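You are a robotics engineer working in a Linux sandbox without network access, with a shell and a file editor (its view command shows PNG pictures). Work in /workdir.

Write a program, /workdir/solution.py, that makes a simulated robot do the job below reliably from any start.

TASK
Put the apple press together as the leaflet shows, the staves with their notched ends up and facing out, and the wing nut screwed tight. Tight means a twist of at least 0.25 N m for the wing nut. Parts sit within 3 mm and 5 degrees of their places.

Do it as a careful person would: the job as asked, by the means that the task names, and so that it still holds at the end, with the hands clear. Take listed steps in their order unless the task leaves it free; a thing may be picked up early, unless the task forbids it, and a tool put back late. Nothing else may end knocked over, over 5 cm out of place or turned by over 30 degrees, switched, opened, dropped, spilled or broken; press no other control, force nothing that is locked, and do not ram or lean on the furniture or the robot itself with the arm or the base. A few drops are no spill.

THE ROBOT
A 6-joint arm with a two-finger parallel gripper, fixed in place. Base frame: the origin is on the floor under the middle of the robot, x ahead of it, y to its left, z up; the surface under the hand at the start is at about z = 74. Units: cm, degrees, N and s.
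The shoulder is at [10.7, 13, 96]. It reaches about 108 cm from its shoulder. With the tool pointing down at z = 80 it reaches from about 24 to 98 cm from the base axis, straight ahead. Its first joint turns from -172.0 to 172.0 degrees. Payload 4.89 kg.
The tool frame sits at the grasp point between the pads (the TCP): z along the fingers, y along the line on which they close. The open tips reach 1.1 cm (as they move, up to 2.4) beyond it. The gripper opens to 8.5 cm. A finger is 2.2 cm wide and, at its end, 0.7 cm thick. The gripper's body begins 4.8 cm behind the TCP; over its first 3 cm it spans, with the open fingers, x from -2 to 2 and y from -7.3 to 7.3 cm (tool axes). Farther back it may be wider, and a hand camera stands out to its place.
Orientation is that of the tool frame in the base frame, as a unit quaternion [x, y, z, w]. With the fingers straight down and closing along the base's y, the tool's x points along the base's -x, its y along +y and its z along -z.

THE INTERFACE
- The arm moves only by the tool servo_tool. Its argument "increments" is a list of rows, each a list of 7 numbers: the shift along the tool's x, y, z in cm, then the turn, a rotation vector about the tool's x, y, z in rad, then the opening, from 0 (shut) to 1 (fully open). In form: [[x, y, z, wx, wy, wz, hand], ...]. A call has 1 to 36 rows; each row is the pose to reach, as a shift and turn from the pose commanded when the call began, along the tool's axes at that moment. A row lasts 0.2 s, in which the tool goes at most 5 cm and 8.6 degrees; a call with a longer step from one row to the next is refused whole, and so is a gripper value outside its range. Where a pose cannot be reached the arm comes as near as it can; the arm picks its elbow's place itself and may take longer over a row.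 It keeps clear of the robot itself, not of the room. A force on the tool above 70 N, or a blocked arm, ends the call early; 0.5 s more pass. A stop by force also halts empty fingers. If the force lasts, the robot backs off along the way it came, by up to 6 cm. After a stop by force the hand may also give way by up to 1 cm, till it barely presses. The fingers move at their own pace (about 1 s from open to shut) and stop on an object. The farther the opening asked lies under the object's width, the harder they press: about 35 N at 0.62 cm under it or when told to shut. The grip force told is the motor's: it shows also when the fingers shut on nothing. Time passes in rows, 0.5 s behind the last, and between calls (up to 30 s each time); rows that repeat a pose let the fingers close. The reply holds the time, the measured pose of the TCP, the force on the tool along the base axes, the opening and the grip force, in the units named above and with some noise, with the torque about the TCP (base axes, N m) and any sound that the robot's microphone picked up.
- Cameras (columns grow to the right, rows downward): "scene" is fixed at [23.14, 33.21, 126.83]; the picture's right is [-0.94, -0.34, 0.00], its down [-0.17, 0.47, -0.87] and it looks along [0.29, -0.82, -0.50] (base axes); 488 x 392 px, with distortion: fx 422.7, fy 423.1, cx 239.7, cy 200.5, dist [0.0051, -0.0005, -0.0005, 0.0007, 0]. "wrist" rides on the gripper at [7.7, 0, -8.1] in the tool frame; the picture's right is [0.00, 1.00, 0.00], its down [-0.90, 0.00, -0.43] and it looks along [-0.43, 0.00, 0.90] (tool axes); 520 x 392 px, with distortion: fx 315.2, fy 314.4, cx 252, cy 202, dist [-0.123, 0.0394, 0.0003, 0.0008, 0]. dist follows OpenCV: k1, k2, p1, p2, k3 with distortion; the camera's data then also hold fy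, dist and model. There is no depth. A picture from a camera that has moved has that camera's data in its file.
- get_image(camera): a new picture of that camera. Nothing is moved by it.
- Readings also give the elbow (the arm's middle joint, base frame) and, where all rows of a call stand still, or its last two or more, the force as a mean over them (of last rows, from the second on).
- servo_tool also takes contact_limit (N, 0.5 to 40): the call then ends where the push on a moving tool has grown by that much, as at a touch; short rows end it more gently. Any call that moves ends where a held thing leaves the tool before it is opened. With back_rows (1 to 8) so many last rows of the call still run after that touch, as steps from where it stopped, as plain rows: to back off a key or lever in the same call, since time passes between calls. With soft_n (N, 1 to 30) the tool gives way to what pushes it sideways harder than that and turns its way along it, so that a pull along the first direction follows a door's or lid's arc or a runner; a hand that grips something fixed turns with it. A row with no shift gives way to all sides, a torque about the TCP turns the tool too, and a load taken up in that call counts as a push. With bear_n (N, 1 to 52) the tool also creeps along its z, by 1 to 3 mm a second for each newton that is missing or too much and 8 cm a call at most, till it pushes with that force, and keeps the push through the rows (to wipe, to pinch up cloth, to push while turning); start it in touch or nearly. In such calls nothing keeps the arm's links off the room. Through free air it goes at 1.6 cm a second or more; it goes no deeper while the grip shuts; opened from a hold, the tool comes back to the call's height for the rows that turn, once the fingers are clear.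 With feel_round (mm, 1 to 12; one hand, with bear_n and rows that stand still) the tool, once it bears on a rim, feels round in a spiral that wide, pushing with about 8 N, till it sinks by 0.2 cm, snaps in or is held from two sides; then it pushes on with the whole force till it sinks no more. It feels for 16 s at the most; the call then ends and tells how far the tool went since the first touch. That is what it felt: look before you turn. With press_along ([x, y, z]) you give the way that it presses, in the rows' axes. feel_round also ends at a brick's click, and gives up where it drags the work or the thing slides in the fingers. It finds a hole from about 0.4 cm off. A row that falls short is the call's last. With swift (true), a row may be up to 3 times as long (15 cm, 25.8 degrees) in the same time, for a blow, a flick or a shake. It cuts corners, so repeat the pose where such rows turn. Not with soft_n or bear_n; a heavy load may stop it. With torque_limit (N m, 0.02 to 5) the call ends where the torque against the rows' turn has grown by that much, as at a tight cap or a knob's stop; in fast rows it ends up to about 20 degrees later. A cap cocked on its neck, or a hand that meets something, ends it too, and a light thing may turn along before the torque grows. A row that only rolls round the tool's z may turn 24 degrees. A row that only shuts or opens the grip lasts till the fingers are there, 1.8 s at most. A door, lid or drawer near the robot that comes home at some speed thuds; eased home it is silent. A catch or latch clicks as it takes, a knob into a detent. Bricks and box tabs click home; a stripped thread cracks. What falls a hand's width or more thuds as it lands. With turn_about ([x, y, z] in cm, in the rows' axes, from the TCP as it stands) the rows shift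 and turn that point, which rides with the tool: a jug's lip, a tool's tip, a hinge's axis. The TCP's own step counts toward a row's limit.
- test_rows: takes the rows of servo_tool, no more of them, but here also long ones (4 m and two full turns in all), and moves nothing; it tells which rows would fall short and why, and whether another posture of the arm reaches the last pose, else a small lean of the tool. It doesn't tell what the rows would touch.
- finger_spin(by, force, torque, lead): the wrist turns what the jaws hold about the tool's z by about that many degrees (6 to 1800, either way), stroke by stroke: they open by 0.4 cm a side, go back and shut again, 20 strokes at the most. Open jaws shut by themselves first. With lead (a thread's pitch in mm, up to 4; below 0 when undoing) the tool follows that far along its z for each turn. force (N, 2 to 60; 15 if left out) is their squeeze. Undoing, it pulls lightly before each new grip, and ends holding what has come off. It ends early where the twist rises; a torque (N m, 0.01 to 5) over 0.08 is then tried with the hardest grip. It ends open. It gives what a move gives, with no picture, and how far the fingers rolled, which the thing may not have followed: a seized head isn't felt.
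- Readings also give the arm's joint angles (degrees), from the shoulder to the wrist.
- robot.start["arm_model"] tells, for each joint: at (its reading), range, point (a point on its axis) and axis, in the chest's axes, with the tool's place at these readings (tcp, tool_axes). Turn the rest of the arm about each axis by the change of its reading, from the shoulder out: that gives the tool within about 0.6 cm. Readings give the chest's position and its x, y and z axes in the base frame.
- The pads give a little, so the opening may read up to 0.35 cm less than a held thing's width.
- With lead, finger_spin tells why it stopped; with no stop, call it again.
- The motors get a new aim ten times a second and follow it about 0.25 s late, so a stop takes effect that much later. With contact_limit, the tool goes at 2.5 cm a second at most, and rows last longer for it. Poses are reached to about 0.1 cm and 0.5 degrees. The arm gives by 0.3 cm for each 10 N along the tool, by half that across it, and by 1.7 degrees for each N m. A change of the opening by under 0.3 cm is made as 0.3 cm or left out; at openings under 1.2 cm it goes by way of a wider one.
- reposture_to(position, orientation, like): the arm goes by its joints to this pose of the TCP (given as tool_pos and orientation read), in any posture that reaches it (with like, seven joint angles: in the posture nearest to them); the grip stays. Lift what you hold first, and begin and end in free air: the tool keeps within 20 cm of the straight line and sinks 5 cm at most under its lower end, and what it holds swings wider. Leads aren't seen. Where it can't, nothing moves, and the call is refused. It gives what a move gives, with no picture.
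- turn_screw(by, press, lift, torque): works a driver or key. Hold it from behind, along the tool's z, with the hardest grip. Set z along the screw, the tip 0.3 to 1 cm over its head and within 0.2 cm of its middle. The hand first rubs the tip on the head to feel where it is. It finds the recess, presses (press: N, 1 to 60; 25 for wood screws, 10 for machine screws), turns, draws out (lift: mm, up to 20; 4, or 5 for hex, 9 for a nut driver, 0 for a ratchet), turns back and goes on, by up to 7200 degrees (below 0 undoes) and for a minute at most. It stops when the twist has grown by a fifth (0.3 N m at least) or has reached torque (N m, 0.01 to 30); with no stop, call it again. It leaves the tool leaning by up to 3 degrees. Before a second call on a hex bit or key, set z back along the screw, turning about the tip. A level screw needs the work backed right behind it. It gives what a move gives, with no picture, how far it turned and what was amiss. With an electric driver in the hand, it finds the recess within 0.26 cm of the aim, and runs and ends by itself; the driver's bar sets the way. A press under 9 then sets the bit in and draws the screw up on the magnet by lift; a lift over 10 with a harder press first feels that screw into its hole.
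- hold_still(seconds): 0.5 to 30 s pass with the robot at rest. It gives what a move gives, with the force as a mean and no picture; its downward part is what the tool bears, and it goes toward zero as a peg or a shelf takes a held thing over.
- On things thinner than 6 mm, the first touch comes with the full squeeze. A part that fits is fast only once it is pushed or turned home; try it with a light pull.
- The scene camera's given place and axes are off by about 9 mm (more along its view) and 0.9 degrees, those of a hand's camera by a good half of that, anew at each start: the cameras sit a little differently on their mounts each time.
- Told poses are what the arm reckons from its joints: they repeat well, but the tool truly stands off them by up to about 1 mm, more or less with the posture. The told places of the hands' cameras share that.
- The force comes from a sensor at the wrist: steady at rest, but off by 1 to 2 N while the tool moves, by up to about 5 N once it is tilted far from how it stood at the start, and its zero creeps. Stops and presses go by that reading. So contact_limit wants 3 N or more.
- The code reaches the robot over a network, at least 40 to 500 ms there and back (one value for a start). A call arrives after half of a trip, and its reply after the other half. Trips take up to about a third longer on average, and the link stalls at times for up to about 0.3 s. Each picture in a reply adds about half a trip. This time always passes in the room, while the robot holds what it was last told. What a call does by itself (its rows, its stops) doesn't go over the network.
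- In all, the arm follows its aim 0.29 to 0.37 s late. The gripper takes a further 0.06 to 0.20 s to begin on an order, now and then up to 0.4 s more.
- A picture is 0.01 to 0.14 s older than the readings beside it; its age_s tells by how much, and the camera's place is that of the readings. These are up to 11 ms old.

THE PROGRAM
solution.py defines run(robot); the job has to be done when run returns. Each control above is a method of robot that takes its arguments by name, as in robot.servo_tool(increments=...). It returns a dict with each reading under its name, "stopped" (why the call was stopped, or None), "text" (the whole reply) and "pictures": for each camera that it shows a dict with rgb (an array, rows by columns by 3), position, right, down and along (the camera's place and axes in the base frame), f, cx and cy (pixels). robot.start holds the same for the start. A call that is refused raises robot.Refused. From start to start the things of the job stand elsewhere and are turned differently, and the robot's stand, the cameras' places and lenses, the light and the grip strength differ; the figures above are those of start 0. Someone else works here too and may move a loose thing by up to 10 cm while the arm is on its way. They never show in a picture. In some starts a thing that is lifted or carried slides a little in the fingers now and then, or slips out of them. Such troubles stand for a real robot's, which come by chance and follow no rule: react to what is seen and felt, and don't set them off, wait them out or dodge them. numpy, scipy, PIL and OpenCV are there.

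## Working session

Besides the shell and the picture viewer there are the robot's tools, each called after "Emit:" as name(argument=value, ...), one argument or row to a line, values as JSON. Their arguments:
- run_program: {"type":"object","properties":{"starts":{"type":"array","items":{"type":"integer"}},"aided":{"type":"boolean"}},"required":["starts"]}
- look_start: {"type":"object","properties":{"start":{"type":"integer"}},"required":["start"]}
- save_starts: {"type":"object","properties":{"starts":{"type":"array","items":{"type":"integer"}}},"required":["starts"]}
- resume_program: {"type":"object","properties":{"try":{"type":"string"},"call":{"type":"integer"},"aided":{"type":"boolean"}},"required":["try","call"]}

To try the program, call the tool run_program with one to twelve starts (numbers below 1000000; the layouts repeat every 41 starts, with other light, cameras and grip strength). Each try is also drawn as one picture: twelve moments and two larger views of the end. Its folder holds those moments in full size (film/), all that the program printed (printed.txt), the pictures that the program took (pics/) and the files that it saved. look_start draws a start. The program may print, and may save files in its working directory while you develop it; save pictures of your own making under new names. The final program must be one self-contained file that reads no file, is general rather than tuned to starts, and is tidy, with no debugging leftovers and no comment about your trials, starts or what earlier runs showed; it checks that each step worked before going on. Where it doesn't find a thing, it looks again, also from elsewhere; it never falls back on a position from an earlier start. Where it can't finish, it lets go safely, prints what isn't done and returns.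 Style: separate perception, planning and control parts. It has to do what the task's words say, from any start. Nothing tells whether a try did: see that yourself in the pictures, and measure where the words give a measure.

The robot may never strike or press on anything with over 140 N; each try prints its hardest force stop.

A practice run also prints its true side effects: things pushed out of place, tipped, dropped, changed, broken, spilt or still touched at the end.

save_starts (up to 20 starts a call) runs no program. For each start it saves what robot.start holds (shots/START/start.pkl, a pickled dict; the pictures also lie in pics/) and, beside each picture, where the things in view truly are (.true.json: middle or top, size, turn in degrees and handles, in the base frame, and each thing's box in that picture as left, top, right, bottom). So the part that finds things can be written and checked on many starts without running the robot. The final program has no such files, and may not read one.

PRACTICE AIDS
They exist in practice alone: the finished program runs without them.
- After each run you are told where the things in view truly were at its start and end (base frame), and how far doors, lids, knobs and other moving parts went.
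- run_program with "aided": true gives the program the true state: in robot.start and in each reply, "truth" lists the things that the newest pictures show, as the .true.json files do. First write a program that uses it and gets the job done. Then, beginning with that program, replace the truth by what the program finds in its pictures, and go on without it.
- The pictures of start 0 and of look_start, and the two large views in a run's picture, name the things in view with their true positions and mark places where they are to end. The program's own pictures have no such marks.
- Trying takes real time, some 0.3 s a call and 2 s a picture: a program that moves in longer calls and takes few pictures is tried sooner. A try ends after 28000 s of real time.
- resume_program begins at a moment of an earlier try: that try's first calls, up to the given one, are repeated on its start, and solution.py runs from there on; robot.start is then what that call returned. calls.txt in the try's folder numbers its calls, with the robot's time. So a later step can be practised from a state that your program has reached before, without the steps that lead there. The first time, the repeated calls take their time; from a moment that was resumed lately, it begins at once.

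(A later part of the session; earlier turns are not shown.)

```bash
s=s[:a]+'''Move = namedtuple("Move", "grasp hold target entry final cost")
EASY = 6.0


'''+s[b:]
a=s.index('def plan_move'); b=s.index('def adapted')
s=s[:a]+'''def overhead(shape, place):
    """How far above its place a part hangs clear of the press."""
    return max(HANDLING[shape].entry, TABLE + FLOOR + STAVE_HEIGHT - place[2, 3]) + 1.5


class Planner:
    """Plans the moves of parts of one shape toward their places."""

    def __init__(self, shape, places, things, table, shunned):
        self.shape, self.places, self.things, self.table, self.shunned = shape, places, things, table, shunned
        self.handling = HANDLING[shape]
        self.every = np.ones(len(self.handling.grasps), bool)

    def costs(self, pose, part, taking, rise, usable):
        others = [thing for thing in self.things if thing is not part]
        return grasp_costs(self.shape, pose, others, self.shunned, taking, rise, usable)

    def mounting(self, part):
        return [self.costs(place, part, False, overhead(self.shape, place), self.handling.final) for place in self.places]

    def cheapest(self, taking, targets, leaving, onward, final):
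        """The move with the least cost of taking, leaving and going on from there."""
        total = taking.min(1) + np.min(leaving, 2) + np.reshape(onward, (-1, 1))
        target, k = np.unravel_index(total.argmin(), total.shape)
        start, end = self.handling.turns[taking[k].argmin()], self.handling.turns[leaving[target][k].argmin()]
        grasp, entry = self.handling.grasps[k], self.handling.entry if final else 0.5
        return Move(grasp, start @ grasp.pose, targets[target] @ end @ inverse(start), entry, final, total.min())

    def direct(self, part):
        """The best way to take a part straight to one of the places."""
        taking = self.costs(part.pose, part, True, 2.5, self.handling.final)
        return self.cheapest(taking, self.places, self.mounting(part), 0, True)

    def detour(self, taking, part=None):
        """The best way to a free spot on the table, from which the part can be taken anew."""
        others = [thing for thing in self.things if thing is not part]
        spots = spots_for(self.shape, others, self.table, self.places[0][:3, 3])
        mounting, moves = np.min(self.mounting(part), (0, 2)), []
        for tilts in ([np.eye(4)], self.handling.tilts):
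            headings = np.arange(0, 360 / (1 if moves else len(self.handling.turns)), 30)
            stops = [flat(*spot[:2], heading, 0) @ resting(self.shape, tilt) for spot in spots for heading in headings for tilt in tilts]
            if stops and not any(np.isfinite(move.cost) for move in moves):
                usable = np.isfinite(taking.min(1)) | self.handling.final
                there = [self.costs(stop, part, True, 2.5, usable) for stop in stops]
                onward = np.minimum((np.min(there, 2) + mounting).min(1), 3 * EASY) + EASY / 2
                moves.append(self.cheapest(taking, stops, there, onward, False))
        return moves[-1:]

    def fetch(self, parts):
        """The part that is best taken next, and its move."""
        options = [(part, self.direct(part)) for part in parts]
        for part, move in sorted(options, key=lambda option: option[1].cost):
            if min(option[1].cost for option in options) > EASY + (len(options) > len(parts)) * 2 * EASY:
                options += [(part, move) for move in self.detour(self.costs(part.pose, part, True, 2.5, self.every), part)]
        return min(options, key=lambda option: option[1].cost)

    def set_aside(self, move):
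        """The move that puts the part in the hand down on the table."""
        taking = np.array([[0 if grasp is move.grasp else np.inf] for grasp in self.handling.grasps])
        return [other._replace(hold=move.hold, target=other.target @ other.hold @ inverse(move.hold))
                for other in self.detour(taking) if np.isfinite(other.cost)]


'''+s[b:]
open(p,'w').write(s)

p='src/f_arm.py'; s=open(p).read()
s=s.replace('''    """A step did not come off; it may be tried again."""
''','''    """A step did not come off and may be tried again; where is the point about which to look first."""

    def __init__(self, reason, where=None):
        super().__init__(reason)
        self.where = where
''')
s=s.replace("self.aim, self.jaws, self.samples = self.pose, WIDEST, 1","self.aim, self.jaws, self.samples, self.load = self.pose, WIDEST, 1, None")
a=s.index('    def follow('); b=s.index('    def can_follow')
s=s[:a]+'''    def follow(self, poses, **options):
        """Goes through the poses; returns why it was stopped, if it was."""
        for first in range(0, len(poses), 20):
            batch = poses[first:first + 20]
            try:
                self.reading = self.robot.servo_tool(increments=self.rows(batch), **options)
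            except self.robot.Refused as refusal:
                raise Setback(f"a move was refused: {refusal}") from refusal
            stopped, self.aim = self.reading["stopped"], batch[-1]
            if stopped or "bear_n" in options or "soft_n" in options:
                self.aim, self.samples = self.pose, 0
            self.mind_load()
            if stopped:
                return stopped
        return None

    def mind_load(self):
        if self.load and self.opening < 0.4 * self.load.width:
            load, self.load = self.load, None
            raise Setback(f"the {load.shape.name} slipped out of the fingers", carry(self.pose, load.middle))

    def fly(self, poses):
        """Goes through the poses in free air."""
        stopped = self.follow(poses)
        if stopped or gap(self.pose, poses[-1])[0] > 1.5:
            self.aim, self.samples = self.pose, 0
            self.rest()
            raise Setback(stopped or "the arm fell short of its way", self.pose[:3, 3])
        self.samples = min(self.samples + 1, 6)
        self.aim = between(self.aim, self.pose, 1 / self.samples)

'''+s[b:]
a=s.index('    def bear_down'); b=s.index('    def set_jaws')
s=s[:a]+s[b:]
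a=s.index('    def force(')
s=s[:a]+'''    def rest(self):
        self.reading = self.robot.hold_still(seconds=1.0)
        self.mind_load()

    def picture(self):
        Picture.time = self.reading["t"]  #D
        return Picture(self.robot.get_image(camera="wrist")["pictures"]["wrist"], self.eye, self.opening, self.load)
'''
open(p,'w').write(s)
E
cat > src/g_job.py <<'E'
# =============================================================================
# The job
# =============================================================================

STEPS = [STRAINER, *[STAVE] * 8, HOOP, FOLLOWER, BLOCK, COLLAR, NUT]
SEATS = {STRAINER: FLOOR, HOOP: FLOOR + STAVE_SHOULDER, FOLLOWER: 5.4, BLOCK: 14.6, COLLAR: 17.0, NUT: THREAD_START}
NUT_SEAT = 18.2
TIGHT = 0.42
TRIES = 12
PROBES = np.r_[np.zeros((2, 3)), circle(0.2, count=6), circle(0.42, count=10)]
SIDES = ((-65, 62), (65, 62), (160, 75), (0, 45))


class Bench:
    """What stands where on the table, and the looking that keeps this true."""

    def __init__(self, arm):
        self.arm, self.base, self.table = arm, None, None
        self.mounted, self.loose, self.scenery, self.clutter = [], [], [], []

    def things(self, without=None):
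        return [thing for thing in [self.base, *self.mounted, *self.loose, *self.scenery] if thing and thing is not without]

    def obstacles(self, without=None):
        return self.things(without) + self.clutter

    def missing(self):
        """The shape of each part that is not accounted for."""
        known = [thing.shape for thing in [*self.mounted, *self.loose, self.arm.load] if thing]
        return [shape for k, shape in enumerate(STEPS) if STEPS[:k].count(shape) >= known.count(shape)]

    def places(self, shape):
        """The poses on the press that a part of this shape can be put to."""
        if shape is NUT:
            return raised(self.base.pose, SEATS[NUT]) @ spins(30)[:6]
        if shape is not STAVE:
            return [raised(self.base.pose, SEATS[shape]) @ turn("z", 90)]
        pockets = self.base.pose @ spins(45) @ shift(STAVE_MIDDLE, 0, FLOOR)
        pockets = np.array([pose for pose in pockets if all(gap(pose, part.pose)[0] > 1 for part in self.mounted)])
        room = np.min([shape_cloud(STAVE).distance(raised(pockets, height), self.loose) for height in (0, 8)], 0)
        return pockets[room > 0.3] if (room > 0.3).any() else pockets

    def travel(self, goal, opening=None):
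        """Takes the hand to a pose by a free route; returns whether there was one."""
        arm = self.arm
        opening = None if arm.load else opening
        for path in itertools.islice(routes(arm.aim, goal, max(arm.opening, opening or 0), self.obstacles(), arm.load), 4):
            if arm.can_follow(path):
                arm.jaws = opening or arm.jaws
                arm.fly(path)
                return True
        return False

    def look_at(self, point, distance, side, dip):
        for view in views_near(point, distance, bearing(point) + side, dip)[:8]:
            if self.travel(view, WIDEST):
                return [self.arm.picture()]
        return []

    def look_round(self, point, distance, sides=SIDES):
        point = np.r_[point[:2], TABLE + 3]
        return [picture for side, dip in sides for picture in self.look_at(point, distance, side, dip)]

    def survey(self, middle):
        """Looks over the whole table about a bearing, and finds all things; returns whether the base is among them."""
        arm, pictures = self.arm, []
        arm.glide(aloft(arm.aim, 114), 4)
        for side in (0, 45, -45):
            pictures += [arm.picture() for view in survey_views(middle + side) if self.travel(view, WIDEST)]
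            arm.eye.balance([picture.raw for picture in pictures])
            if self.meet_base(pictures):
                break
        else:
            return False
        volume = Volume(pictures, *AREA)
        self.scenery += find(HOLDER, volume, pictures, self.things())
        for shape in LOOKS:
            if shape in STEPS:
                self.loose += find(shape, volume, pictures, self.things(), STEPS.count(shape))
        self.table = table_in(pictures)
        self.search(self.base.middle)
        self.clutter = [Thing(Clutter(pictures, self.things()), np.eye(4))]
        return True

    def meet_base(self, pictures):
        """Finds the base, adds close pictures of it, and by them finds how the camera sits on the hand."""
        volume = Volume(pictures, *AREA, cell=1.0)
        for pose in volume.candidates(BASE, resting(BASE), ALL_WAYS, 2):
            self.base, self.arm.eye.mount = Thing(BASE, pose), CAMERA_MOUNT
            fit(self.base, in_view(self.base, pictures), reaches=(14, 10, 6, 4, 3), calibrate=True)
            self.scenery = find(LEAFLET, volume, pictures, [self.base], least=0.2)
            centre = carry(self.base.pose, 5 * UP)
            close = [picture for side, dip in ((-95, 70), (0, 50), (95, 70)) for picture in self.look_at(centre, 33, side, dip)]
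            pictures[:0] = close
            fit(self.base, in_view(self.base, pictures), reaches=(12, 8, 5, 3), calibrate=True)
            self.base = best_fit(BASE, self.base.pose @ spins(45), close, reaches=(3, 2))[0]
            share = fit(self.base, in_view(self.base, pictures), reaches=(3, 2, 2), calibrate=True)
            log("base %.2f" % share)  #D
            if share > 0.5:
                return True
        return False

    def follow_base(self):
        """Finds the base again; what is mounted goes with it."""
        pictures, base = self.look_round(self.base.pose[:3, 3], 40), self.base
        volume = Volume(pictures, base.middle[:2] - 30, base.middle[:2] + 30)
        starts = [base.pose]
        for pose in volume.candidates(BASE, resting(BASE), ALL_WAYS, 1):
            starts += list(best_fit(BASE, [pose], pictures, reaches=(10, 6, 3))[0].pose @ spins(45))
        seen = best_fit(BASE, starts, pictures, self.scenery, (6, 3, 2))[0]
        for _ in range(2):
            change = seen.pose @ inverse(base.pose)
            for thing in [base, *self.mounted]:
                thing.pose = change @ thing.pose
            fit(seen, pictures or [self.arm.picture()], reaches=(3, 2), others=self.things(base))
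        log("  base again", base.pose[:2, 3], heading_of(base.pose))  #D
        return pictures

    def take_stock(self, point, pictures):
        """Strikes off the parts that the pictures don't show where they were, and looks in them for all that are missing."""
        near = [part for part in self.loose if np.linalg.norm((part.middle - point)[:2]) < 28]
        gone = [part for part in near if belied(part, pictures, self.things(part), 0.45)]
        self.loose = [part for part in self.loose if part not in gone]
        for shape in self.missing():
            keep("hunt", shape, pictures, self.things(), point)  #D
            part = hunt(shape, pictures, self.things(), point)
            if part and part.askew:
                closer = self.look_round(part.middle, 28 + max(part.middle[2] - TABLE - 3, 0))
                keep("hunt", shape, closer, self.things(), part.middle)  #D
                part = hunt(shape, closer, self.things(), part.middle) or part
            if part:
                self.loose.append(part)

    def review(self, point):
        """Brings the knowledge of things about a point up to date."""
        if np.linalg.norm((point - self.base.middle)[:2]) < 18:
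            self.take_stock(point, self.follow_base())
        else:
            self.take_stock(point, self.look_round(point, 42))

    def search(self, point, shapes=STEPS):
        """Looks about a point in ever wider rings, for as long as a part of these shapes is missing."""
        for spot in point + np.r_[np.zeros((1, 3)), circle(28, count=6), circle(56, count=12)]:
            if set(self.missing()) & set(shapes) and self.table.distance(spot) < 0:
                self.take_stock(spot, self.look_round(spot, 48, ((-40, 55), (40, 55), (-130, 72), (120, 72))))

    def confirm(self, part, pictures):
        """Whether the last picture shows the part about where it was; all of them then refine its pose."""
        look, others, shape = LOOKS[part.shape], self.things(part), part.shape
        if part.askew:
            seen = best_fit(shape, [part.pose], part.askew + pictures, others, (3, 2), ANY_WAY)[0]
            share = 1 - belied(seen, pictures[-1:], others, 0.35)
            seen = laid_to_rest(seen, part.askew)
        else:
            seen, share = best_fit(shape, [spun(part.pose, shape, degrees) for degrees in look.spins], pictures[-1:], others, look.reaches)
            if len(pictures) > 1 and np.linalg.norm(seen.middle - part.middle) < 0.5:
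                seen = best_fit(shape, [part.pose, seen.pose], pictures, others, (3, 2))[0]
        log("  confirm %.2f" % share, off(part.pose, seen.pose))  #D
        if share > 0.42:
            part.pose = seen.pose
        else:  #D
            overlay("%04d_lost" % self.arm.reading["t"], pictures[-1], [seen], others=others)  #D
        return share > 0.42

    def sight_base(self, picture):
        """The change of pose that takes the base to where the picture shows it."""
        seen, others = Thing(BASE, self.base.pose), self.things(self.base)
        share = fit(seen, [picture], [0.15, 0.15, 0.003, 0.0005, 0.0005, 0.02], others=others)
        log("  base %.2f" % share, off(self.base.pose, seen.pose)[[0, 1, 5]])  #D
        overlay("%04d_base" % picture.time, picture, [seen], others=others)  #D
        if gap(seen.pose, self.base.pose)[0] > 0.4 or belied(seen, [picture], others, 0.25):
            raise Setback("the base is not where it was", self.base.middle)
        return seen.pose @ inverse(self.base.pose)


class Job:
    """The steps of the leaflet, each tried again until it is seen and felt to have worked."""

    def __init__(self, robot):
        self.robot, self.arm = robot, Arm(robot)
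        self.bench = Bench(self.arm)
        self.move, self.shunned = None, []

    def planner(self, shape):
        return Planner(shape, self.bench.places(shape), self.bench.obstacles(), self.bench.table, self.shunned)

    def choose(self, shape):
        """The next part to take, and a move for it that has a free route."""
        bench = self.bench
        parts = [part for part in bench.loose if part.shape is shape]
        for _ in range(6 if parts else 0):
            part, move = self.planner(shape).fetch(parts)
            log(shape.name, part.middle, "cost %.1f" % move.cost, move.final, "lean %.0f" % (180 - lean_of(part.pose @ move.hold)))  #D
            if not np.isfinite(move.cost):
                break
            start, goal = raised(part.pose, 2.5) @ move.hold, raised(move.target, self.height_over(shape, move)) @ move.hold
            if next(routes(start, goal, move.grasp.width, bench.obstacles(part), Thing(shape, inverse(move.hold))), None) is not None:
                return part, move
            self.shunned += [part.pose @ move.hold, move.target @ move.hold]
        raise Setback(f"found no way to move the {shape.name}", parts[0].middle if parts else bench.base.middle)

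    @staticmethod
    def height_over(shape, move):
        return overhead(shape, move.target) if move.final else 2.0

    def approach(self, part, move):
        """Brings the open hand round a part, looking twice on the way; returns the move as it is then."""
        arm, planned, pictures = self.arm, part.pose @ move.hold, []
        for back in (4.0, 0.0):
            pictures.append(arm.picture())
            if not self.bench.confirm(part, pictures):
                self.bench.loose.remove(part)
                raise Setback(f"the {part.shape.name} is not where it was", part.middle)
            move = adapted(move, part, planned)
            goal = part.pose @ move.hold
            if gap(planned, goal)[0] > 1.0 or gap(planned, goal)[1] > 10:
                raise Setback(f"the {part.shape.name} stands otherwise than was thought")
            if arm.feel_toward(goal @ shift(z=-back), 0.5, 6) and gap(arm.pose, goal)[0] > 0.35:
                raise Setback(f"the hand met something on its way to the {part.shape.name}", part.middle)
        return move

    def take(self, part, move):
        """Grips a part and lifts it."""
        arm, planned, jaws = self.arm, part.pose @ move.hold, jaws_round(move.grasp, True)
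        clear = planned @ shift(z=-STAND_OFF)
        if not self.bench.travel(clear, jaws):
            self.shunned.append(planned)
            raise Setback(f"found no way to the {part.shape.name}")
        try:
            move = self.approach(part, move)
            slack = to_twist(inverse(arm.pose) @ part.pose @ move.hold) * [1, 0, 1, 0, 1, 0]
            arm.set_jaws(0)
            say(arm, "shut")  #D
            if abs(arm.opening - move.grasp.width) > 0.5:
                arm.set_jaws(jaws)
                raise Setback(f"the fingers did not close squarely on the {part.shape.name}", part.middle)
        except Setback:
            self.shunned.append(planned)
            arm.glide(clear)
            raise
        self.bench.loose.remove(part)
        self.move, arm.load = move, Load(part.shape, from_twist(slack) @ inverse(move.hold), arm.opening)
        sabotage(self, "lift")  #D
        arm.glide(raised(arm.aim, 2.5), 1.0)

    def bring(self, move, doubt):
        """Carries the load to just above its target, looking at both; returns the tool's pose for the target."""
        arm, bench, load = self.arm, self.bench, self.arm.load
        height = self.height_over(load.shape, move)
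        if not bench.travel(raised(move.target, height) @ inverse(load.pose)):
            self.shunned.append(move.target @ move.hold)
            raise Setback(f"found no way to carry the {load.shape.name}")
        sabotage(self, "over")  #D
        picture = arm.picture()
        keep("held", load.shape, [picture], bench.things(), load.pose)  #D
        share = load.follow(picture, bench.things(), doubt)
        if not move.final:
            return move.target @ inverse(load.pose)
        if share < 0.2:
            raise Setback(f"the {load.shape.name} is not in the fingers as it was taken")
        change = bench.sight_base(picture)
        if height > move.entry + 2:
            arm.glide(raised(move.target, move.entry + 1.5) @ inverse(load.pose))
            change = bench.sight_base(arm.picture())
        return change @ move.target @ inverse(load.pose)

    def lower(self, goal, entry):
        """Lowers the load by touch toward a goal; returns how far short of it the load comes to rest."""
        arm, stops = self.arm, 0
        arm.line_up(raised(goal, entry + 0.6), arm.load.pose[:3, 3])
        while stops < 4:
            short = arm.pose[2, 3] - goal[2, 3]
            if short > entry - 0.5 > 0.3:
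                stopped = arm.feel_toward(raised(arm.aim, entry - 0.8 - short), 0.2, 4 + 3 * stops)
            elif short > 1.2:
                stopped = arm.feel_toward(raised(arm.aim, 0.6 - short), 0.5, 7 + 2 * stops)
            else:
                stopped = arm.feel_toward(raised(arm.aim, -1.5 - short), 0.2, 5 + 2 * stops)
            short, stops = arm.pose[2, 3] - goal[2, 3], stops + stopped
            say(arm, "down %s" % loc(goal @ arm.load.pose, arm.pose @ arm.load.pose))  #D
            if stopped and short < 0.3 or short < -1.2:
                break
        return short

    def seat(self, move):
        """Lowers the load into its place; where it lands on a rim, looks again and then feels round for the way in."""
        arm, name = self.arm, self.arm.load.shape.name
        for k, offset in enumerate(PROBES):
            goal = self.bring(move, 1 - k) if k < 2 else goal
            short = self.lower(shift(*offset) @ goal, move.entry)
            log("   seat %d short %.2f" % (k, short))  #D
            if -1.0 < short < min(0.55 * move.entry, 0.8):
                return
            arm.glide(raised(arm.aim, move.entry + 0.8 - short), 1.0)
        self.shunned.append(move.target @ move.hold)
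        raise Setback(f"the {name} would not go into its place", self.bench.base.middle)

    def release(self, move):
        """Lets go of the load and draws the hand back; returns the part."""
        arm = self.arm
        part, arm.load = Thing(arm.load.shape, move.target), None
        (self.bench.mounted if move.final else self.bench.loose).append(part)
        arm.set_jaws(jaws_round(move.grasp, False))
        arm.glide(arm.aim @ shift(z=-STAND_OFF))
        return part

    def put_down(self, move):
        """Sets the load down on the table."""
        self.lower(self.bring(move, 1), move.entry)
        part = self.release(move)
        if lean_of(part.pose) > 1:
            self.bench.loose.remove(part)
            self.bench.review(part.middle)

    def put_on(self, move):
        """Puts the load on the press, and looks whether it stays there."""
        arm, bench = self.arm, self.bench
        self.seat(move)
        part = self.release(move)
        picture = arm.picture()
        overlay("%04d_left" % picture.time, picture, [part], others=bench.things(part))  #D
        if belied(part, [picture], bench.things(part), 0.2):
            bench.mounted.remove(part)
            bench.review(part.middle)
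            if part.shape in bench.missing():
                bench.mounted.append(part)

    def screw_on(self, move):
        """Sets the nut on the spindle and turns it, stroke by stroke, until it is tight."""
        arm = self.arm
        targets = move.target @ spins(10)
        roll = joints_for(targets @ inverse(arm.load.pose))[:, 5]
        move = move._replace(target=targets[np.nan_to_num(np.abs(roll + 155), nan=360).argmin()])
        self.seat(move)
        top, turned, stroke = arm.pose[2, 3], 0, 250
        for _ in range(30):
            start = arm.pose
            stopped = arm.roll(stroke, bear_n=4, soft_n=2, torque_limit=0.2)
            stroke = wrap(heading_of(start) - heading_of(arm.pose) - stroke / 2) + stroke / 2
            say(arm, "turn %.0f %s %s" % (stroke, off(start, arm.pose)[:3], arm.reading["wrist_torque"]))  #D
            if arm.load:
                self.try_thread()
            if stopped and self.tighten():
                log("   tight after", turned + stroke)  #D
                arm.set_jaws(NUT_SPAN + 1.4)
                arm.glide(raised(arm.aim, STAND_OFF))
                self.bench.mounted.append(Thing(NUT, flat(*self.bench.base.pose[:2, 3], heading_of(arm.pose) + 180, TABLE + NUT_SEAT)))
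                return
            turned, stroke = turned + stroke, 180
            self.regrip((start[:2, 3] + arm.pose[:2, 3]) / 2, top - min(0.15 + PITCH * turned / 360, THREAD_START - NUT_SEAT))
        arm.set_jaws(NUT_SPAN + 1.4)
        arm.glide(raised(arm.aim, STAND_OFF))
        raise Setback("the wing nut does not get tight", self.bench.base.middle)

    def try_thread(self):
        """Pulls lightly at the nut, which is no load any more if the thread holds it."""
        arm = self.arm
        seated = arm.pose
        if not arm.feel_toward(raised(seated, 0.9), 0.1, 8):
            raise Setback("the wing nut did not take the thread")
        say(arm, "pull %s" % off(seated, arm.pose))  #D
        arm.load = None
        arm.glide(seated)

    def regrip(self, centre, height):
        """Lets go of the nut and takes it again half a turn back, if the wrist has room for that."""
        arm = self.arm
        upright = flat(*centre, heading_of(arm.pose), height) @ turn("x", 180)
        back = 180 if arm.reading["joint angles"][-1] > 15 else 0
        arm.set_jaws(NUT_SPAN + 1.4)
        arm.fly([upright @ turn("z", -angle) for angle in range(0, back + 1, 20)])
        arm.set_jaws(0)

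    def tighten(self):
        """Turns on in small steps; returns whether the twist has become enough."""
        for _ in range(10):
            self.arm.roll(3)
            log("   twist", self.arm.reading["wrist_torque"])  #D
            if self.arm.reading["wrist_torque"][2] > TIGHT:
                return True
        return False

    def empty_hand(self):
        """Puts a load that could not be mounted down on the table."""
        for move in self.planner(self.arm.load.shape).set_aside(self.move):
            return self.put_down(move)
        raise Setback(f"found no place to put the {self.arm.load.shape.name} down")

    def mount(self, shape):
        """Gets one more part of a shape onto the press; returns whether it is there."""
        arm, bench, count, where = self.arm, self.bench, len(self.bench.mounted), None
        self.shunned = []
        for _ in range(TRIES):
            try:
                if where is not None:
                    point, where = where, None
                    bench.review(point)
                    bench.search(point, [shape])
                if arm.load:
                    self.empty_hand()
                self.take(*self.choose(shape))
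                if not self.move.final:
                    self.put_down(self.move)
                elif shape is NUT:
                    self.screw_on(self.move)
                else:
                    self.put_on(self.move)
            except Setback as setback:
                print(f"Setback: {setback}")
                where = setback.where
                say(arm, "at %s" % arm.pose[:3, 3])  #D
            if len(bench.mounted) > count:
                return True
        return False

    def assemble(self):
        """Does the steps in their order, as far as they can be done."""
        scene = self.robot.start["pictures"]["scene"]
        eye, along = np.array(scene["position"]), np.array(scene["along"])
        if self.bench.base or self.bench.survey(bearing(eye + along * (TABLE + 6 - eye[2]) / along[2])):
            for shape in STEPS[len(self.bench.mounted):]:
                save_state(self)  #D
                if not self.mount(shape):
                    break

    def finish(self):
        """Leaves the hand empty and clear of the press, looks at the result and tells what is not done."""
        arm, bench = self.arm, self.bench
        if arm.load:
            self.empty_hand()
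        if bench.mounted:
            pictures = bench.look_round(bench.base.pose[:3, 3], 45, SIDES[:2])
            for part in bench.mounted[9:]:
                if belied(part, pictures, bench.things(part), 0.2):
                    print(f"The {part.shape.name} is not seen in its place.")


def run(robot):
    robot = Counted(robot)  #D
    job = Job(robot)
    resume(job)  #D
    for stage in (job.assemble, job.finish):
        try:
            stage()
        except Setback as setback:
            print(f"Setback: {setback}")
    left = [shape.name for shape in STEPS[len(job.bench.mounted):]]
    print("Not mounted: " + ", ".join(left) if left else "The press is put together and its wing nut is tight.")
    print(" " * 1600)  #D
E
python3 - <<'E'
p='/workdir/dev/src/d_find.py'; s=open(p).read()
a=s.index('        bare = volume.votes'); b=s.index('    def distance(self, points):\n        index')
s=s[:a]+'\n'+s[b:]
s=s.replace('''class Clutter:''','''def table_in(pictures):
    """The upright prism over the table's top."""
    volume = Volume(pictures, *AREA, layers=np.ones(1), cell=2.0)
    bare = volume.votes(lambda picture: cv2.blur(picture.map("table"), (5, 5)))[0] > 0.6
    patches = ndimage.label(ndimage.binary_opening(bare, np.ones((3, 3))))[0]
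    top = volume.points[patches == np.bincount(patches[patches > 0], minlength=2).argmax()]
    return Solid(np.r_[top - 50 * UP, top + 50 * UP])


class Clutter:''')
open(p,'w').write(s)
p='/workdir/dev/x_common.py'; s=open(p).read()
s=s[:s.index('def save_state')]+'''def save_state(job):
    b,a=job.bench,job.arm
    pack=lambda L:[(t.shape.name,t.pose) for t in L]
    pickle.dump(dict(base=b.base.pose,mounted=pack(b.mounted),loose=pack(b.loose),scenery=pack(b.scenery),mount=a.eye.mount,grey=a.eye.grey,aim=a.aim,jaws=a.jaws,n=a.robot.n,
        table=b.table.corners,clutter=b.clutter[0].shape.__dict__),open('state_%d.pkl'%a.robot.n,'wb'))
    print('STATE',a.robot.n,'t',a.reading['t'])
def load_state(job,path):
    d=pickle.load(open(path,'rb')); b,a=job.bench,job.arm
    un=lambda L:[Thing(SHAPES[n],p) for n,p in L]
    b.base=Thing(BASE,d['base']); b.mounted,b.loose,b.scenery=un(d['mounted']),un(d['loose']),un(d['scenery']); b.table=Solid(d['table'])
    a.eye.mount,a.eye.grey,a.aim,a.jaws=d['mount'],d['grey'],d['aim'],d['jaws']
    if hasattr(a.robot,'n'): a.robot.n=d['n']
    c=Clutter.__new__(Clutter); c.__dict__.update(d['clutter']); b.clutter=[Thing(c,np.eye(4))]
RESUME=None
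def resume(job):
    if RESUME: load_state(job,RESUME)
KEPT=[0]
def keep(tag,shape,pictures,things,extra):
    KEPT[0]+=1
    P=[dict({k:v for k,v in p.__dict__.items() if k not in('maps','eye','load','raw')},png=cv2.imencode('.png',p.raw)[1],load=p.load and (p.load.shape.name,p.load.pose)) for p in pictures]
    if P: pickle.dump(dict(shape=shape.name,pictures=P,mount=pictures[0].eye.mount,grey=pictures[0].eye.grey,things=[(t.shape.name,t.pose) for t in things],extra=extra),open('%s_%04d_%d.pkl'%(tag,Picture.time,KEPT[0]),'wb'))
def unkeep(path):
    d=pickle.load(open(path,'rb')); eye=Eye(); eye.mount,eye.grey=d['mount'],d['grey']; P=[]
    for q in d['pictures']:
        p=Picture.__new__(Picture); p.__dict__.update(q); p.eye,p.maps,p.raw=eye,{},cv2.imdecode(q['png'],1); p.time=0
        p.load=q['load'] and Thing(SHAPES[q['load'][0]],q['load'][1]); P.append(p)
    return SHAPES[d['shape']],P,[Thing(SHAPES[n],p) for n,p in d['things']],d['extra']
def sabotage(job,when): pass
'''
open(p,'w').write(s)
E
python3 build.py x_common.py; python3 -c "import sys; sys.path.insert(0,'/workdir'); import solution"; python3 -m pyflakes ../solution.py 2>&1 | head
cat > t14.py <<'E'
from t7 import *
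import sys
table=box((15,95),(-115,15),(0,200))
def sim(s):
    things=true_things(truth(s)); b=Bench(type('A',(),{'load':None})); b.base=things[0]; b.loose=[t for t in things[1:] if t.shape in STEPS]; b.scenery=[t for t in things[1:] if t.shape not in STEPS]; out=[]; t0=time.time()
    for shape in STEPS:
        parts=[t for t in b.loose if t.shape is shape]
        if not parts: out.append('?'); continue
        for hop in range(3):
            part,move=Planner(shape,b.places(shape),b.things(),table,[]).fetch(parts)
            if not np.isfinite(move.cost): out.append('INF'); break
            out.append('%s%.1f/%d'%('' if move.final else 'H',move.cost,180-lean_of(part.pose@move.hold)))
            part.pose=move.target
            if move.final: b.loose.remove(part); b.mounted.append(part); break
    print(s,' '.join(out),'%.0fs'%(time.time()-t0),flush=True)
if __name__=='__main__':
    from multiprocessing import Pool
    Pool(2).map(sim,[int(a) for a in sys.argv[1:]] or range(40),1)
E
head -5 t_dims.py; timeout 550 python3 t14.py 0 1 2 3 7 12 26 33
```

```text
python3.13: No module named pyflakes
from data import *; from vis import *
from scipy.spatial import cKDTree
g=src(); globals().update(g)
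np.set_printoptions(precision=3,suppress=True,linewidth=170)
def true_base(T):
1 2.0/38 0.5/40 0.5/40 0.5/40 0.5/40 1.7/24 1.7/24 1.7/24 2.4/24 1.8/11 1.2/28 0.7/11 2.6/0 H3.0/44 0.0/0 10s
0 2.0/38 0.5/40 0.5/40 0.5/40 0.7/40 1.7/24 1.7/24 1.7/24 1.8/24 1.9/11 1.2/28 1.0/11 2.6/0 H3.6/45 0.0/0 13s
2 2.0/38 0.5/40 0.5/40 0.5/40 1.2/32 1.7/24 2.1/24 1.7/24 3.1/24 2.0/11 1.3/28 0.6/0 2.6/0 H21.6/30 H3.0/44 0.0/0 15s
3 2.0/38 0.5/40 0.5/40 0.5/40 0.6/40 1.7/24 1.7/24 2.5/24 2.5/24 1.8/11 1.2/28 0.8/11 2.6/0 H3.1/37 0.0/0 12s
12 2.0/37 0.5/40 0.5/40 0.5/40 1.3/32 1.3/32 1.7/24 1.7/24 1.8/24 1.8/11 3.5/51 0.6/0 2.6/0 H3.0/44 0.0/0 11s
7 2.0/38 0.5/40 0.5/40 0.5/40 0.5/40 1.7/24 2.6/24 3.7/24 1.7/24 1.8/11 2.0/44 0.8/11 3.6/24 H3.0/45 0.0/0 12s
33 2.0/38 0.5/39 0.5/40 0.5/40 1.3/32 1.3/32 1.7/24 1.7/24 1.7/24 1.8/11 1.2/28 0.7/0 2.6/0 H3.0/44 0.0/0 12s
26 2.0/37 0.5/40 0.5/39 0.5/40 1.3/32 1.3/32 1.7/24 1.7/24 1.9/24 1.8/11 H9.5/54 1.2/28 0.6/0 2.6/0 H4.7/29 0.0/0 12s
```

Emit:
run_program(
  starts=[1,2,3,4],
  aided=true,
)

```text
start 1: the program ran to its end; ended at 696 s after 405 calls; force stops 0; side effects: none; picture: runs/023_start1/film.png
truly, at the start (base frame, cm): press base middle [75.1, -35.8, 84.0], turned 179.0 degrees; oak stave middle [87.9, -2.9, 79.5], turned 41.0 degrees; oak stave middle [45.9, 0.0, 79.5], turned -122.0 degrees; oak stave middle [48.2, -16.6, 79.5], turned 165.0 degrees; oak stave middle [56.4, -51.3, 79.5], turned 1.0 degrees; oak stave middle [78.6, -21.2, 79.5], turned 111.0 degrees; oak stave middle [59.9, 3.4, 79.5], turned -46.0 degrees; oak stave middle [57.9, -19.6, 79.5], turned -148.0 degrees; oak stave middle [73.2, 13.5, 79.5], turned 159.0 degrees; steel strainer middle [69.7, -57.5, 75.2], turned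 -76.0 degrees; iron hoop middle [52.0, -65.0, 74.9], turned 77.0 degrees; beech follower middle [69.4, -71.7, 78.6], turned -174.0 degrees; pressing block middle [58.7, -38.4, 75.2], turned -42.0 degrees; brass collar middle [52.0, -8.8, 74.6], turned 107.0 degrees; wing nut middle [60.8, -8.2, 75.2], turned 78.0 degrees
truly, at the end (base frame, cm): press base middle [75.1, -35.8, 84.0], turned 179.0 degrees; oak stave middle [74.9, -43.1, 82.5], turned -2.0 degrees; oak stave middle [70.8, -32.6, 82.5], turned -137.0 degrees; oak stave middle [79.2, -41.4, 82.5], turned 44.0 degrees; oak stave middle [69.0, -36.8, 82.5], turned -91.0 degrees; oak stave middle [70.6, -41.2, 82.5], turned -46.0 degrees; oak stave middle [81.1, -37.1, 82.5], turned 89.0 degrees; oak stave middle [79.4, -32.8, 82.5], turned 134.0 degrees; oak stave middle [75.2, -30.9, 82.5], turned 179.0 degrees; steel strainer middle [75.0, -36.9, 78.2], turned -106.0 degrees; iron hoop middle [75.1, -37.0, 86.5], turned 178.0 degrees; beech follower middle [75.1, -37.0, 84.0], turned -104.0 degrees; pressing block middle [75.0, -36.9, 89.8], turned 179.0 degrees; brass collar middle [75.0, -36.9, 91.6], turned -100.0 degrees; wing nut middle [75.0, -37.0, 93.9], turned -166.0 degrees; leaflet middle [98.4, -40.8, 87.3], turned -90.0 degrees
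  turn 180 [-0.06 -0.1  -0.1 ] [0.14, 0.01, 0.04] t 636.9  [-3.9, -0.6, 3.7] 5.58 
   turn 180 [-0.09 -0.06 -0.1 ] [0.09, -0.07, 0.03] t 646.2  [-3.4, -0.9, 2.6] 5.58 
   turn 180 [-0.13 -0.09 -0.07] [0.03, -0.18, 0.04] t 655.5  [-5.2, 0.3, 2.8] 5.58 
   turn 180 [-0.1  -0.07 -0.12] [0.01, 0.06, 0.02] t 664.7  [-3.6, -0.4, 5.0] 5.58 
   turn 180 [-0.09 -0.12 -0.1 ] [0.1, 0.09, 0.04] t 673.8  [-3.0, -0.5, 3.4] 5.58 
   turn 121 [-0.05 -0.19 -0.09] [0.01, -0.03, -0.34] t 682.9 stopped in row 9: the torque grew by the amount asked; the commanded pose is now the measured one [-0.5, 1.1, -0.2] 5.58 
   twist [0.02, 0.12, 0.39]
   twist [0.0, -0.07, 0.46]
   tight after 2172.9603938633254
    support hoop 0.89 of 375
    support follower 0.98 of 41
    support block 0.72 of 159
    support collar 0.23 of 78
    support wing nut 0.20 of 114
The press is put together and its wing nut is tight.

start 2: the program ran to its end; ended at 870 s after 508 calls; force stops 0; side effects: none; picture: runs/023_start2/film.png
truly, at the start (base frame, cm): press base middle [81.6, -3.3, 84.0], turned -45.0 degrees; oak stave middle [83.2, 30.9, 79.5], turned 170.0 degrees; oak stave middle [71.7, 28.4, 79.5], turned -56.0 degrees; oak stave middle [64.9, 2.2, 79.5], turned -59.0 degrees; oak stave middle [88.8, 13.1, 79.5], turned 88.0 degrees; oak stave middle [44.3, 29.3, 79.5], turned 28.0 degrees; oak stave middle [52.5, -2.5, 79.5], turned -149.0 degrees; oak stave middle [44.6, 9.2, 79.5], turned 178.0 degrees; oak stave middle [49.6, 30.8, 79.5], turned 124.0 degrees; steel strainer middle [71.6, -18.6, 75.2], turned -152.0 degrees; iron hoop middle [94.0, -25.8, 74.9], turned 91.0 degrees; beech follower middle [105.2, -10.2, 78.6], turned -131.0 degrees; pressing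 block middle [58.7, 10.5, 75.2], turned -105.0 degrees; brass collar middle [65.4, 41.4, 74.6], turned -15.0 degrees; wing nut middle [60.8, -5.3, 75.2], turned 82.0 degrees; stave holder middle [66.5, 19.8, 75.3], turned -45.0 degrees
truly, at the end (base frame, cm): press base middle [81.6, -3.3, 84.0], turned -45.0 degrees; oak stave middle [82.4, 3.6, 82.5], turned -180.0 degrees; oak stave middle [76.3, -2.5, 82.5], turned -90.0 degrees; oak stave middle [82.4, -8.5, 82.5], turned 0.0 degrees; oak stave middle [86.7, -6.8, 82.5], turned 45.0 degrees; oak stave middle [78.1, 1.9, 82.5], turned -135.0 degrees; oak stave middle [88.5, -2.5, 82.5], turned 90.0 degrees; oak stave middle [86.7, 1.9, 82.5], turned 136.0 degrees; oak stave middle [78.1, -6.7, 82.5], turned -45.0 degrees; iron hoop middle [82.4, -2.5, 86.5], turned 136.0 degrees; beech follower middle [82.4, -2.5, 84.0], turned 141.0 degrees; pressing block middle [82.4, -2.5, 89.8], turned 135.0 degrees; brass collar middle [82.4, -2.5, 91.6], turned -96.0 degrees; wing nut middle [82.4, -2.4, 93.9], turned -140.0 degrees
08, 0.05, 0.04] t 810.6  [3.0, 0.8, 2.9] 5.56 
   turn 179 [ 0.04  0.09 -0.09] [-0.03, -0.01, 0.05] t 819.8  [4.2, 2.5, 3.1] 5.56 
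   turn 180 [ 0.02  0.11 -0.08] [-0.12, 0.19, 0.07] t 829.0  [5.7, 3.3, 3.3] 5.56 
   turn 180 [ 0.03  0.07 -0.1 ] [-0.07, 0.01, 0.04] t 838.6  [1.2, 3.3, 2.0] 5.56 
   turn 180 [ 0.04  0.18 -0.08] [0.13, 0.21, 0.06] t 847.4  [1.5, 2.9, 3.3] 5.56 
   turn 121 [ 0.    0.05 -0.05] [-0.12, 0.11, -0.28] t 856.0 stopped in row 8: the torque grew by the amount asked; the commanded pose is now the measured one [1.9, 0.5, -0.1] 5.56 
   twist [-0.36, 0.38, 0.38]
   twist [-0.26, 0.24, 0.46]
   tight after 2170.4717520371455
    support hoop 0.74 of 371
    support follower 0.97 of 44
    support block 0.57 of 155
    support collar 0.30 of 77
    support wing nut 0.17 of 114
The wing nut is not seen in its place.
The press is put together and its wing nut is tight.

start 3: the program ran to its end; ended at 829 s after 458 calls; force stops 0; side effects: none; picture: runs/023_start3/film.png
truly, at the start (base frame, cm): press base middle [40.1, -46.3, 84.0], turned 178.0 degrees; oak stave middle [32.3, -30.3, 79.5], turned -24.0 degrees; oak stave middle [30.8, -4.1, 79.5], turned 97.0 degrees; oak stave middle [62.2, -36.3, 79.5], turned -134.0 degrees; oak stave middle [41.9, -26.6, 79.5], turned -125.0 degrees; oak stave middle [59.7, -41.9, 79.5], turned 83.0 degrees; oak stave middle [63.3, -0.3, 79.5], turned 141.0 degrees; oak stave middle [67.5, -20.2, 79.5], turned 171.0 degrees; oak stave middle [31.4, -16.2, 79.5], turned 52.0 degrees; steel strainer middle [63.6, -50.8, 75.2], turned 90.0 degrees; iron hoop middle [40.1, -69.6, 74.9], turned -158.0 degrees; beech follower middle [64.1, -72.1, 78.6], turned -78.0 degrees; pressing block middle [41.7, -18.8, 75.2], turned -22.0 degrees; brass collar middle [51.1, 3.9, 74.6], turned 87.0 degrees; wing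 nut middle [67.2, -29.9, 75.2], turned 22.0 degrees; stave holder middle [56.0, -18.0, 75.3], turned -90.0 degrees
truly, at the end (base frame, cm): press base middle [40.1, -46.3, 84.0], turned 178.0 degrees; oak stave middle [39.9, -53.5, 82.5], turned -2.0 degrees; oak stave middle [44.5, -43.3, 82.5], turned 133.0 degrees; oak stave middle [40.3, -41.4, 82.5], turned 178.0 degrees; oak stave middle [46.2, -47.6, 82.5], turned 88.0 degrees; oak stave middle [34.0, -47.3, 82.5], turned -92.0 degrees; oak stave middle [35.7, -51.6, 82.5], turned -46.0 degrees; oak stave middle [36.0, -43.0, 82.5], turned -137.0 degrees; oak stave middle [44.3, -51.9, 82.5], turned 44.0 degrees; iron hoop middle [40.2, -47.5, 86.5], turned 179.0 degrees; beech follower middle [40.1, -47.5, 84.0], turned -68.0 degrees; pressing block middle [40.1, -47.5, 89.8], turned -1.0 degrees; brass collar middle [40.1, -47.4, 91.6], turned 145.0 degrees; wing nut middle [40.1, -47.5, 93.9], turned 164.0 degrees
 [-0.08, 0.11, 0.05] t 767.4  [3.9, 0.9, 2.8] 5.54 
   turn 180 [ 0.13  0.05 -0.1 ] [-0.08, 0.13, 0.03] t 777.0  [3.8, 0.9, 2.7] 5.54 
   turn 180 [ 0.23  0.09 -0.09] [0.04, 0.11, 0.03] t 786.3  [6.3, 0.6, 4.4] 5.54 
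   turn 180 [ 0.35  0.13 -0.1 ] [-0.1, 0.08, 0.04] t 795.9  [6.0, -3.1, 4.0] 5.54 
   turn 180 [ 0.18  0.05 -0.09] [-0.02, 0.15, 0.04] t 805.7  [4.5, 0.5, 3.0] 5.54 
   turn 126 [ 0.09  0.06 -0.12] [-0.14, 0.17, -0.43] t 815.1 stopped in row 9: the torque grew by the amount asked; the commanded pose is now the measured one [2.0, 0.2, 0.4] 5.54 
   twist [0.0, 0.09, 0.35]
   twist [-0.01, 0.05, 0.49]
   tight after 2176.577380303843
    support hoop 0.85 of 378
    support follower 0.89 of 45
    support block 0.70 of 155
    support collar 0.23 of 77
    support wing nut 0.15 of 107
The wing nut is not seen in its place.
The press is put together and its wing nut is tight.

start 4: the program ran to its end; ended at 715 s after 422 calls; force stops 0; side effects: none; picture: runs/023_start4/film.png
truly, at the start (base frame, cm): press base middle [40.9, 60.0, 84.0], turned -175.0 degrees; oak stave middle [15.0, 48.5, 79.5], turned 116.0 degrees; oak stave middle [12.7, 74.0, 79.5], turned 3.0 degrees; oak stave middle [21.3, 46.2, 79.5], turned 174.0 degrees; oak stave middle [57.4, 75.9, 79.5], turned 179.0 degrees; oak stave middle [1.8, 48.2, 79.5], turned -137.0 degrees; oak stave middle [26.9, 72.7, 79.5], turned -116.0 degrees; oak stave middle [7.3, 85.7, 79.5], turned 116.0 degrees; oak stave middle [42.6, 43.6, 79.5], turned 82.0 degrees; steel strainer middle [60.7, 57.1, 75.2], turned 2.0 degrees; iron hoop middle [80.2, 51.1, 74.9], turned -157.0 degrees; beech follower middle [75.5, 74.0, 78.6], turned -156.0 degrees; pressing block middle [22.6, 51.7, 75.2], turned -5.0 degrees; brass collar middle [6.3, 76.6, 74.6], turned -22.0 degrees; wing nut middle [7.4, 55.0, 75.2], turned 104.0 degrees; stave holder middle [13.0, 66.0, 75.3], turned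 0.0 degrees
truly, at the end (base frame, cm): press base middle [40.9, 60.0, 84.0], turned -175.0 degrees; oak stave middle [44.9, 63.5, 82.5], turned 140.0 degrees; oak stave middle [37.1, 54.2, 82.5], turned -40.0 degrees; oak stave middle [40.4, 64.9, 82.5], turned -174.0 degrees; oak stave middle [47.0, 59.4, 82.5], turned 95.0 degrees; oak stave middle [34.9, 58.3, 82.5], turned -85.0 degrees; oak stave middle [41.5, 52.8, 82.5], turned 5.0 degrees; oak stave middle [45.6, 55.0, 82.5], turned 51.0 degrees; iron hoop middle [41.0, 58.8, 86.5], turned 5.0 degrees; beech follower middle [41.0, 58.9, 84.0], turned -153.0 degrees; pressing block middle [41.0, 58.8, 89.8], turned 6.0 degrees; brass collar middle [41.0, 58.8, 91.6], turned 151.0 degrees; wing nut middle [41.0, 58.9, 93.9], turned -80.0 degrees
 5.56 
   turn 180 [-0.08  0.08 -0.09] [-0.18, -0.06, 0.05] t 664.9  [-0.7, 1.0, 4.9] 5.56 
   turn 180 [-0.1   0.03 -0.08] [0.2, -0.17, 0.06] t 674.4  [-0.2, 4.4, 2.5] 5.56 
   turn 180 [-0.07  0.06 -0.09] [-0.03, -0.18, 0.06] t 683.9  [-2.2, 2.5, 3.5] 5.56 
   turn 180 [-0.13  0.12 -0.1 ] [0.0, -0.02, 0.05] t 692.5  [-1.2, 2.3, 2.3] 5.56 
   turn 121 [-0.11  0.05 -0.06] [-0.01, -0.07, -0.29] t 701.5 stopped in row 9: the torque grew by the amount asked; the commanded pose is now the measured one [0.4, 0.1, 0.6] 5.56 
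   twist [0.14, -0.19, 0.42]
   twist [0.07, -0.1, 0.53]
   tight after 2172.3856279052407
    support hoop 0.82 of 370
    support follower 0.94 of 43
    support block 0.54 of 161
    support collar 0.19 of 77
The collar is not seen in its place.
    support wing nut 0.14 of 113
The wing nut is not seen in its place.
The press is put together and its wing nut is tight.
```

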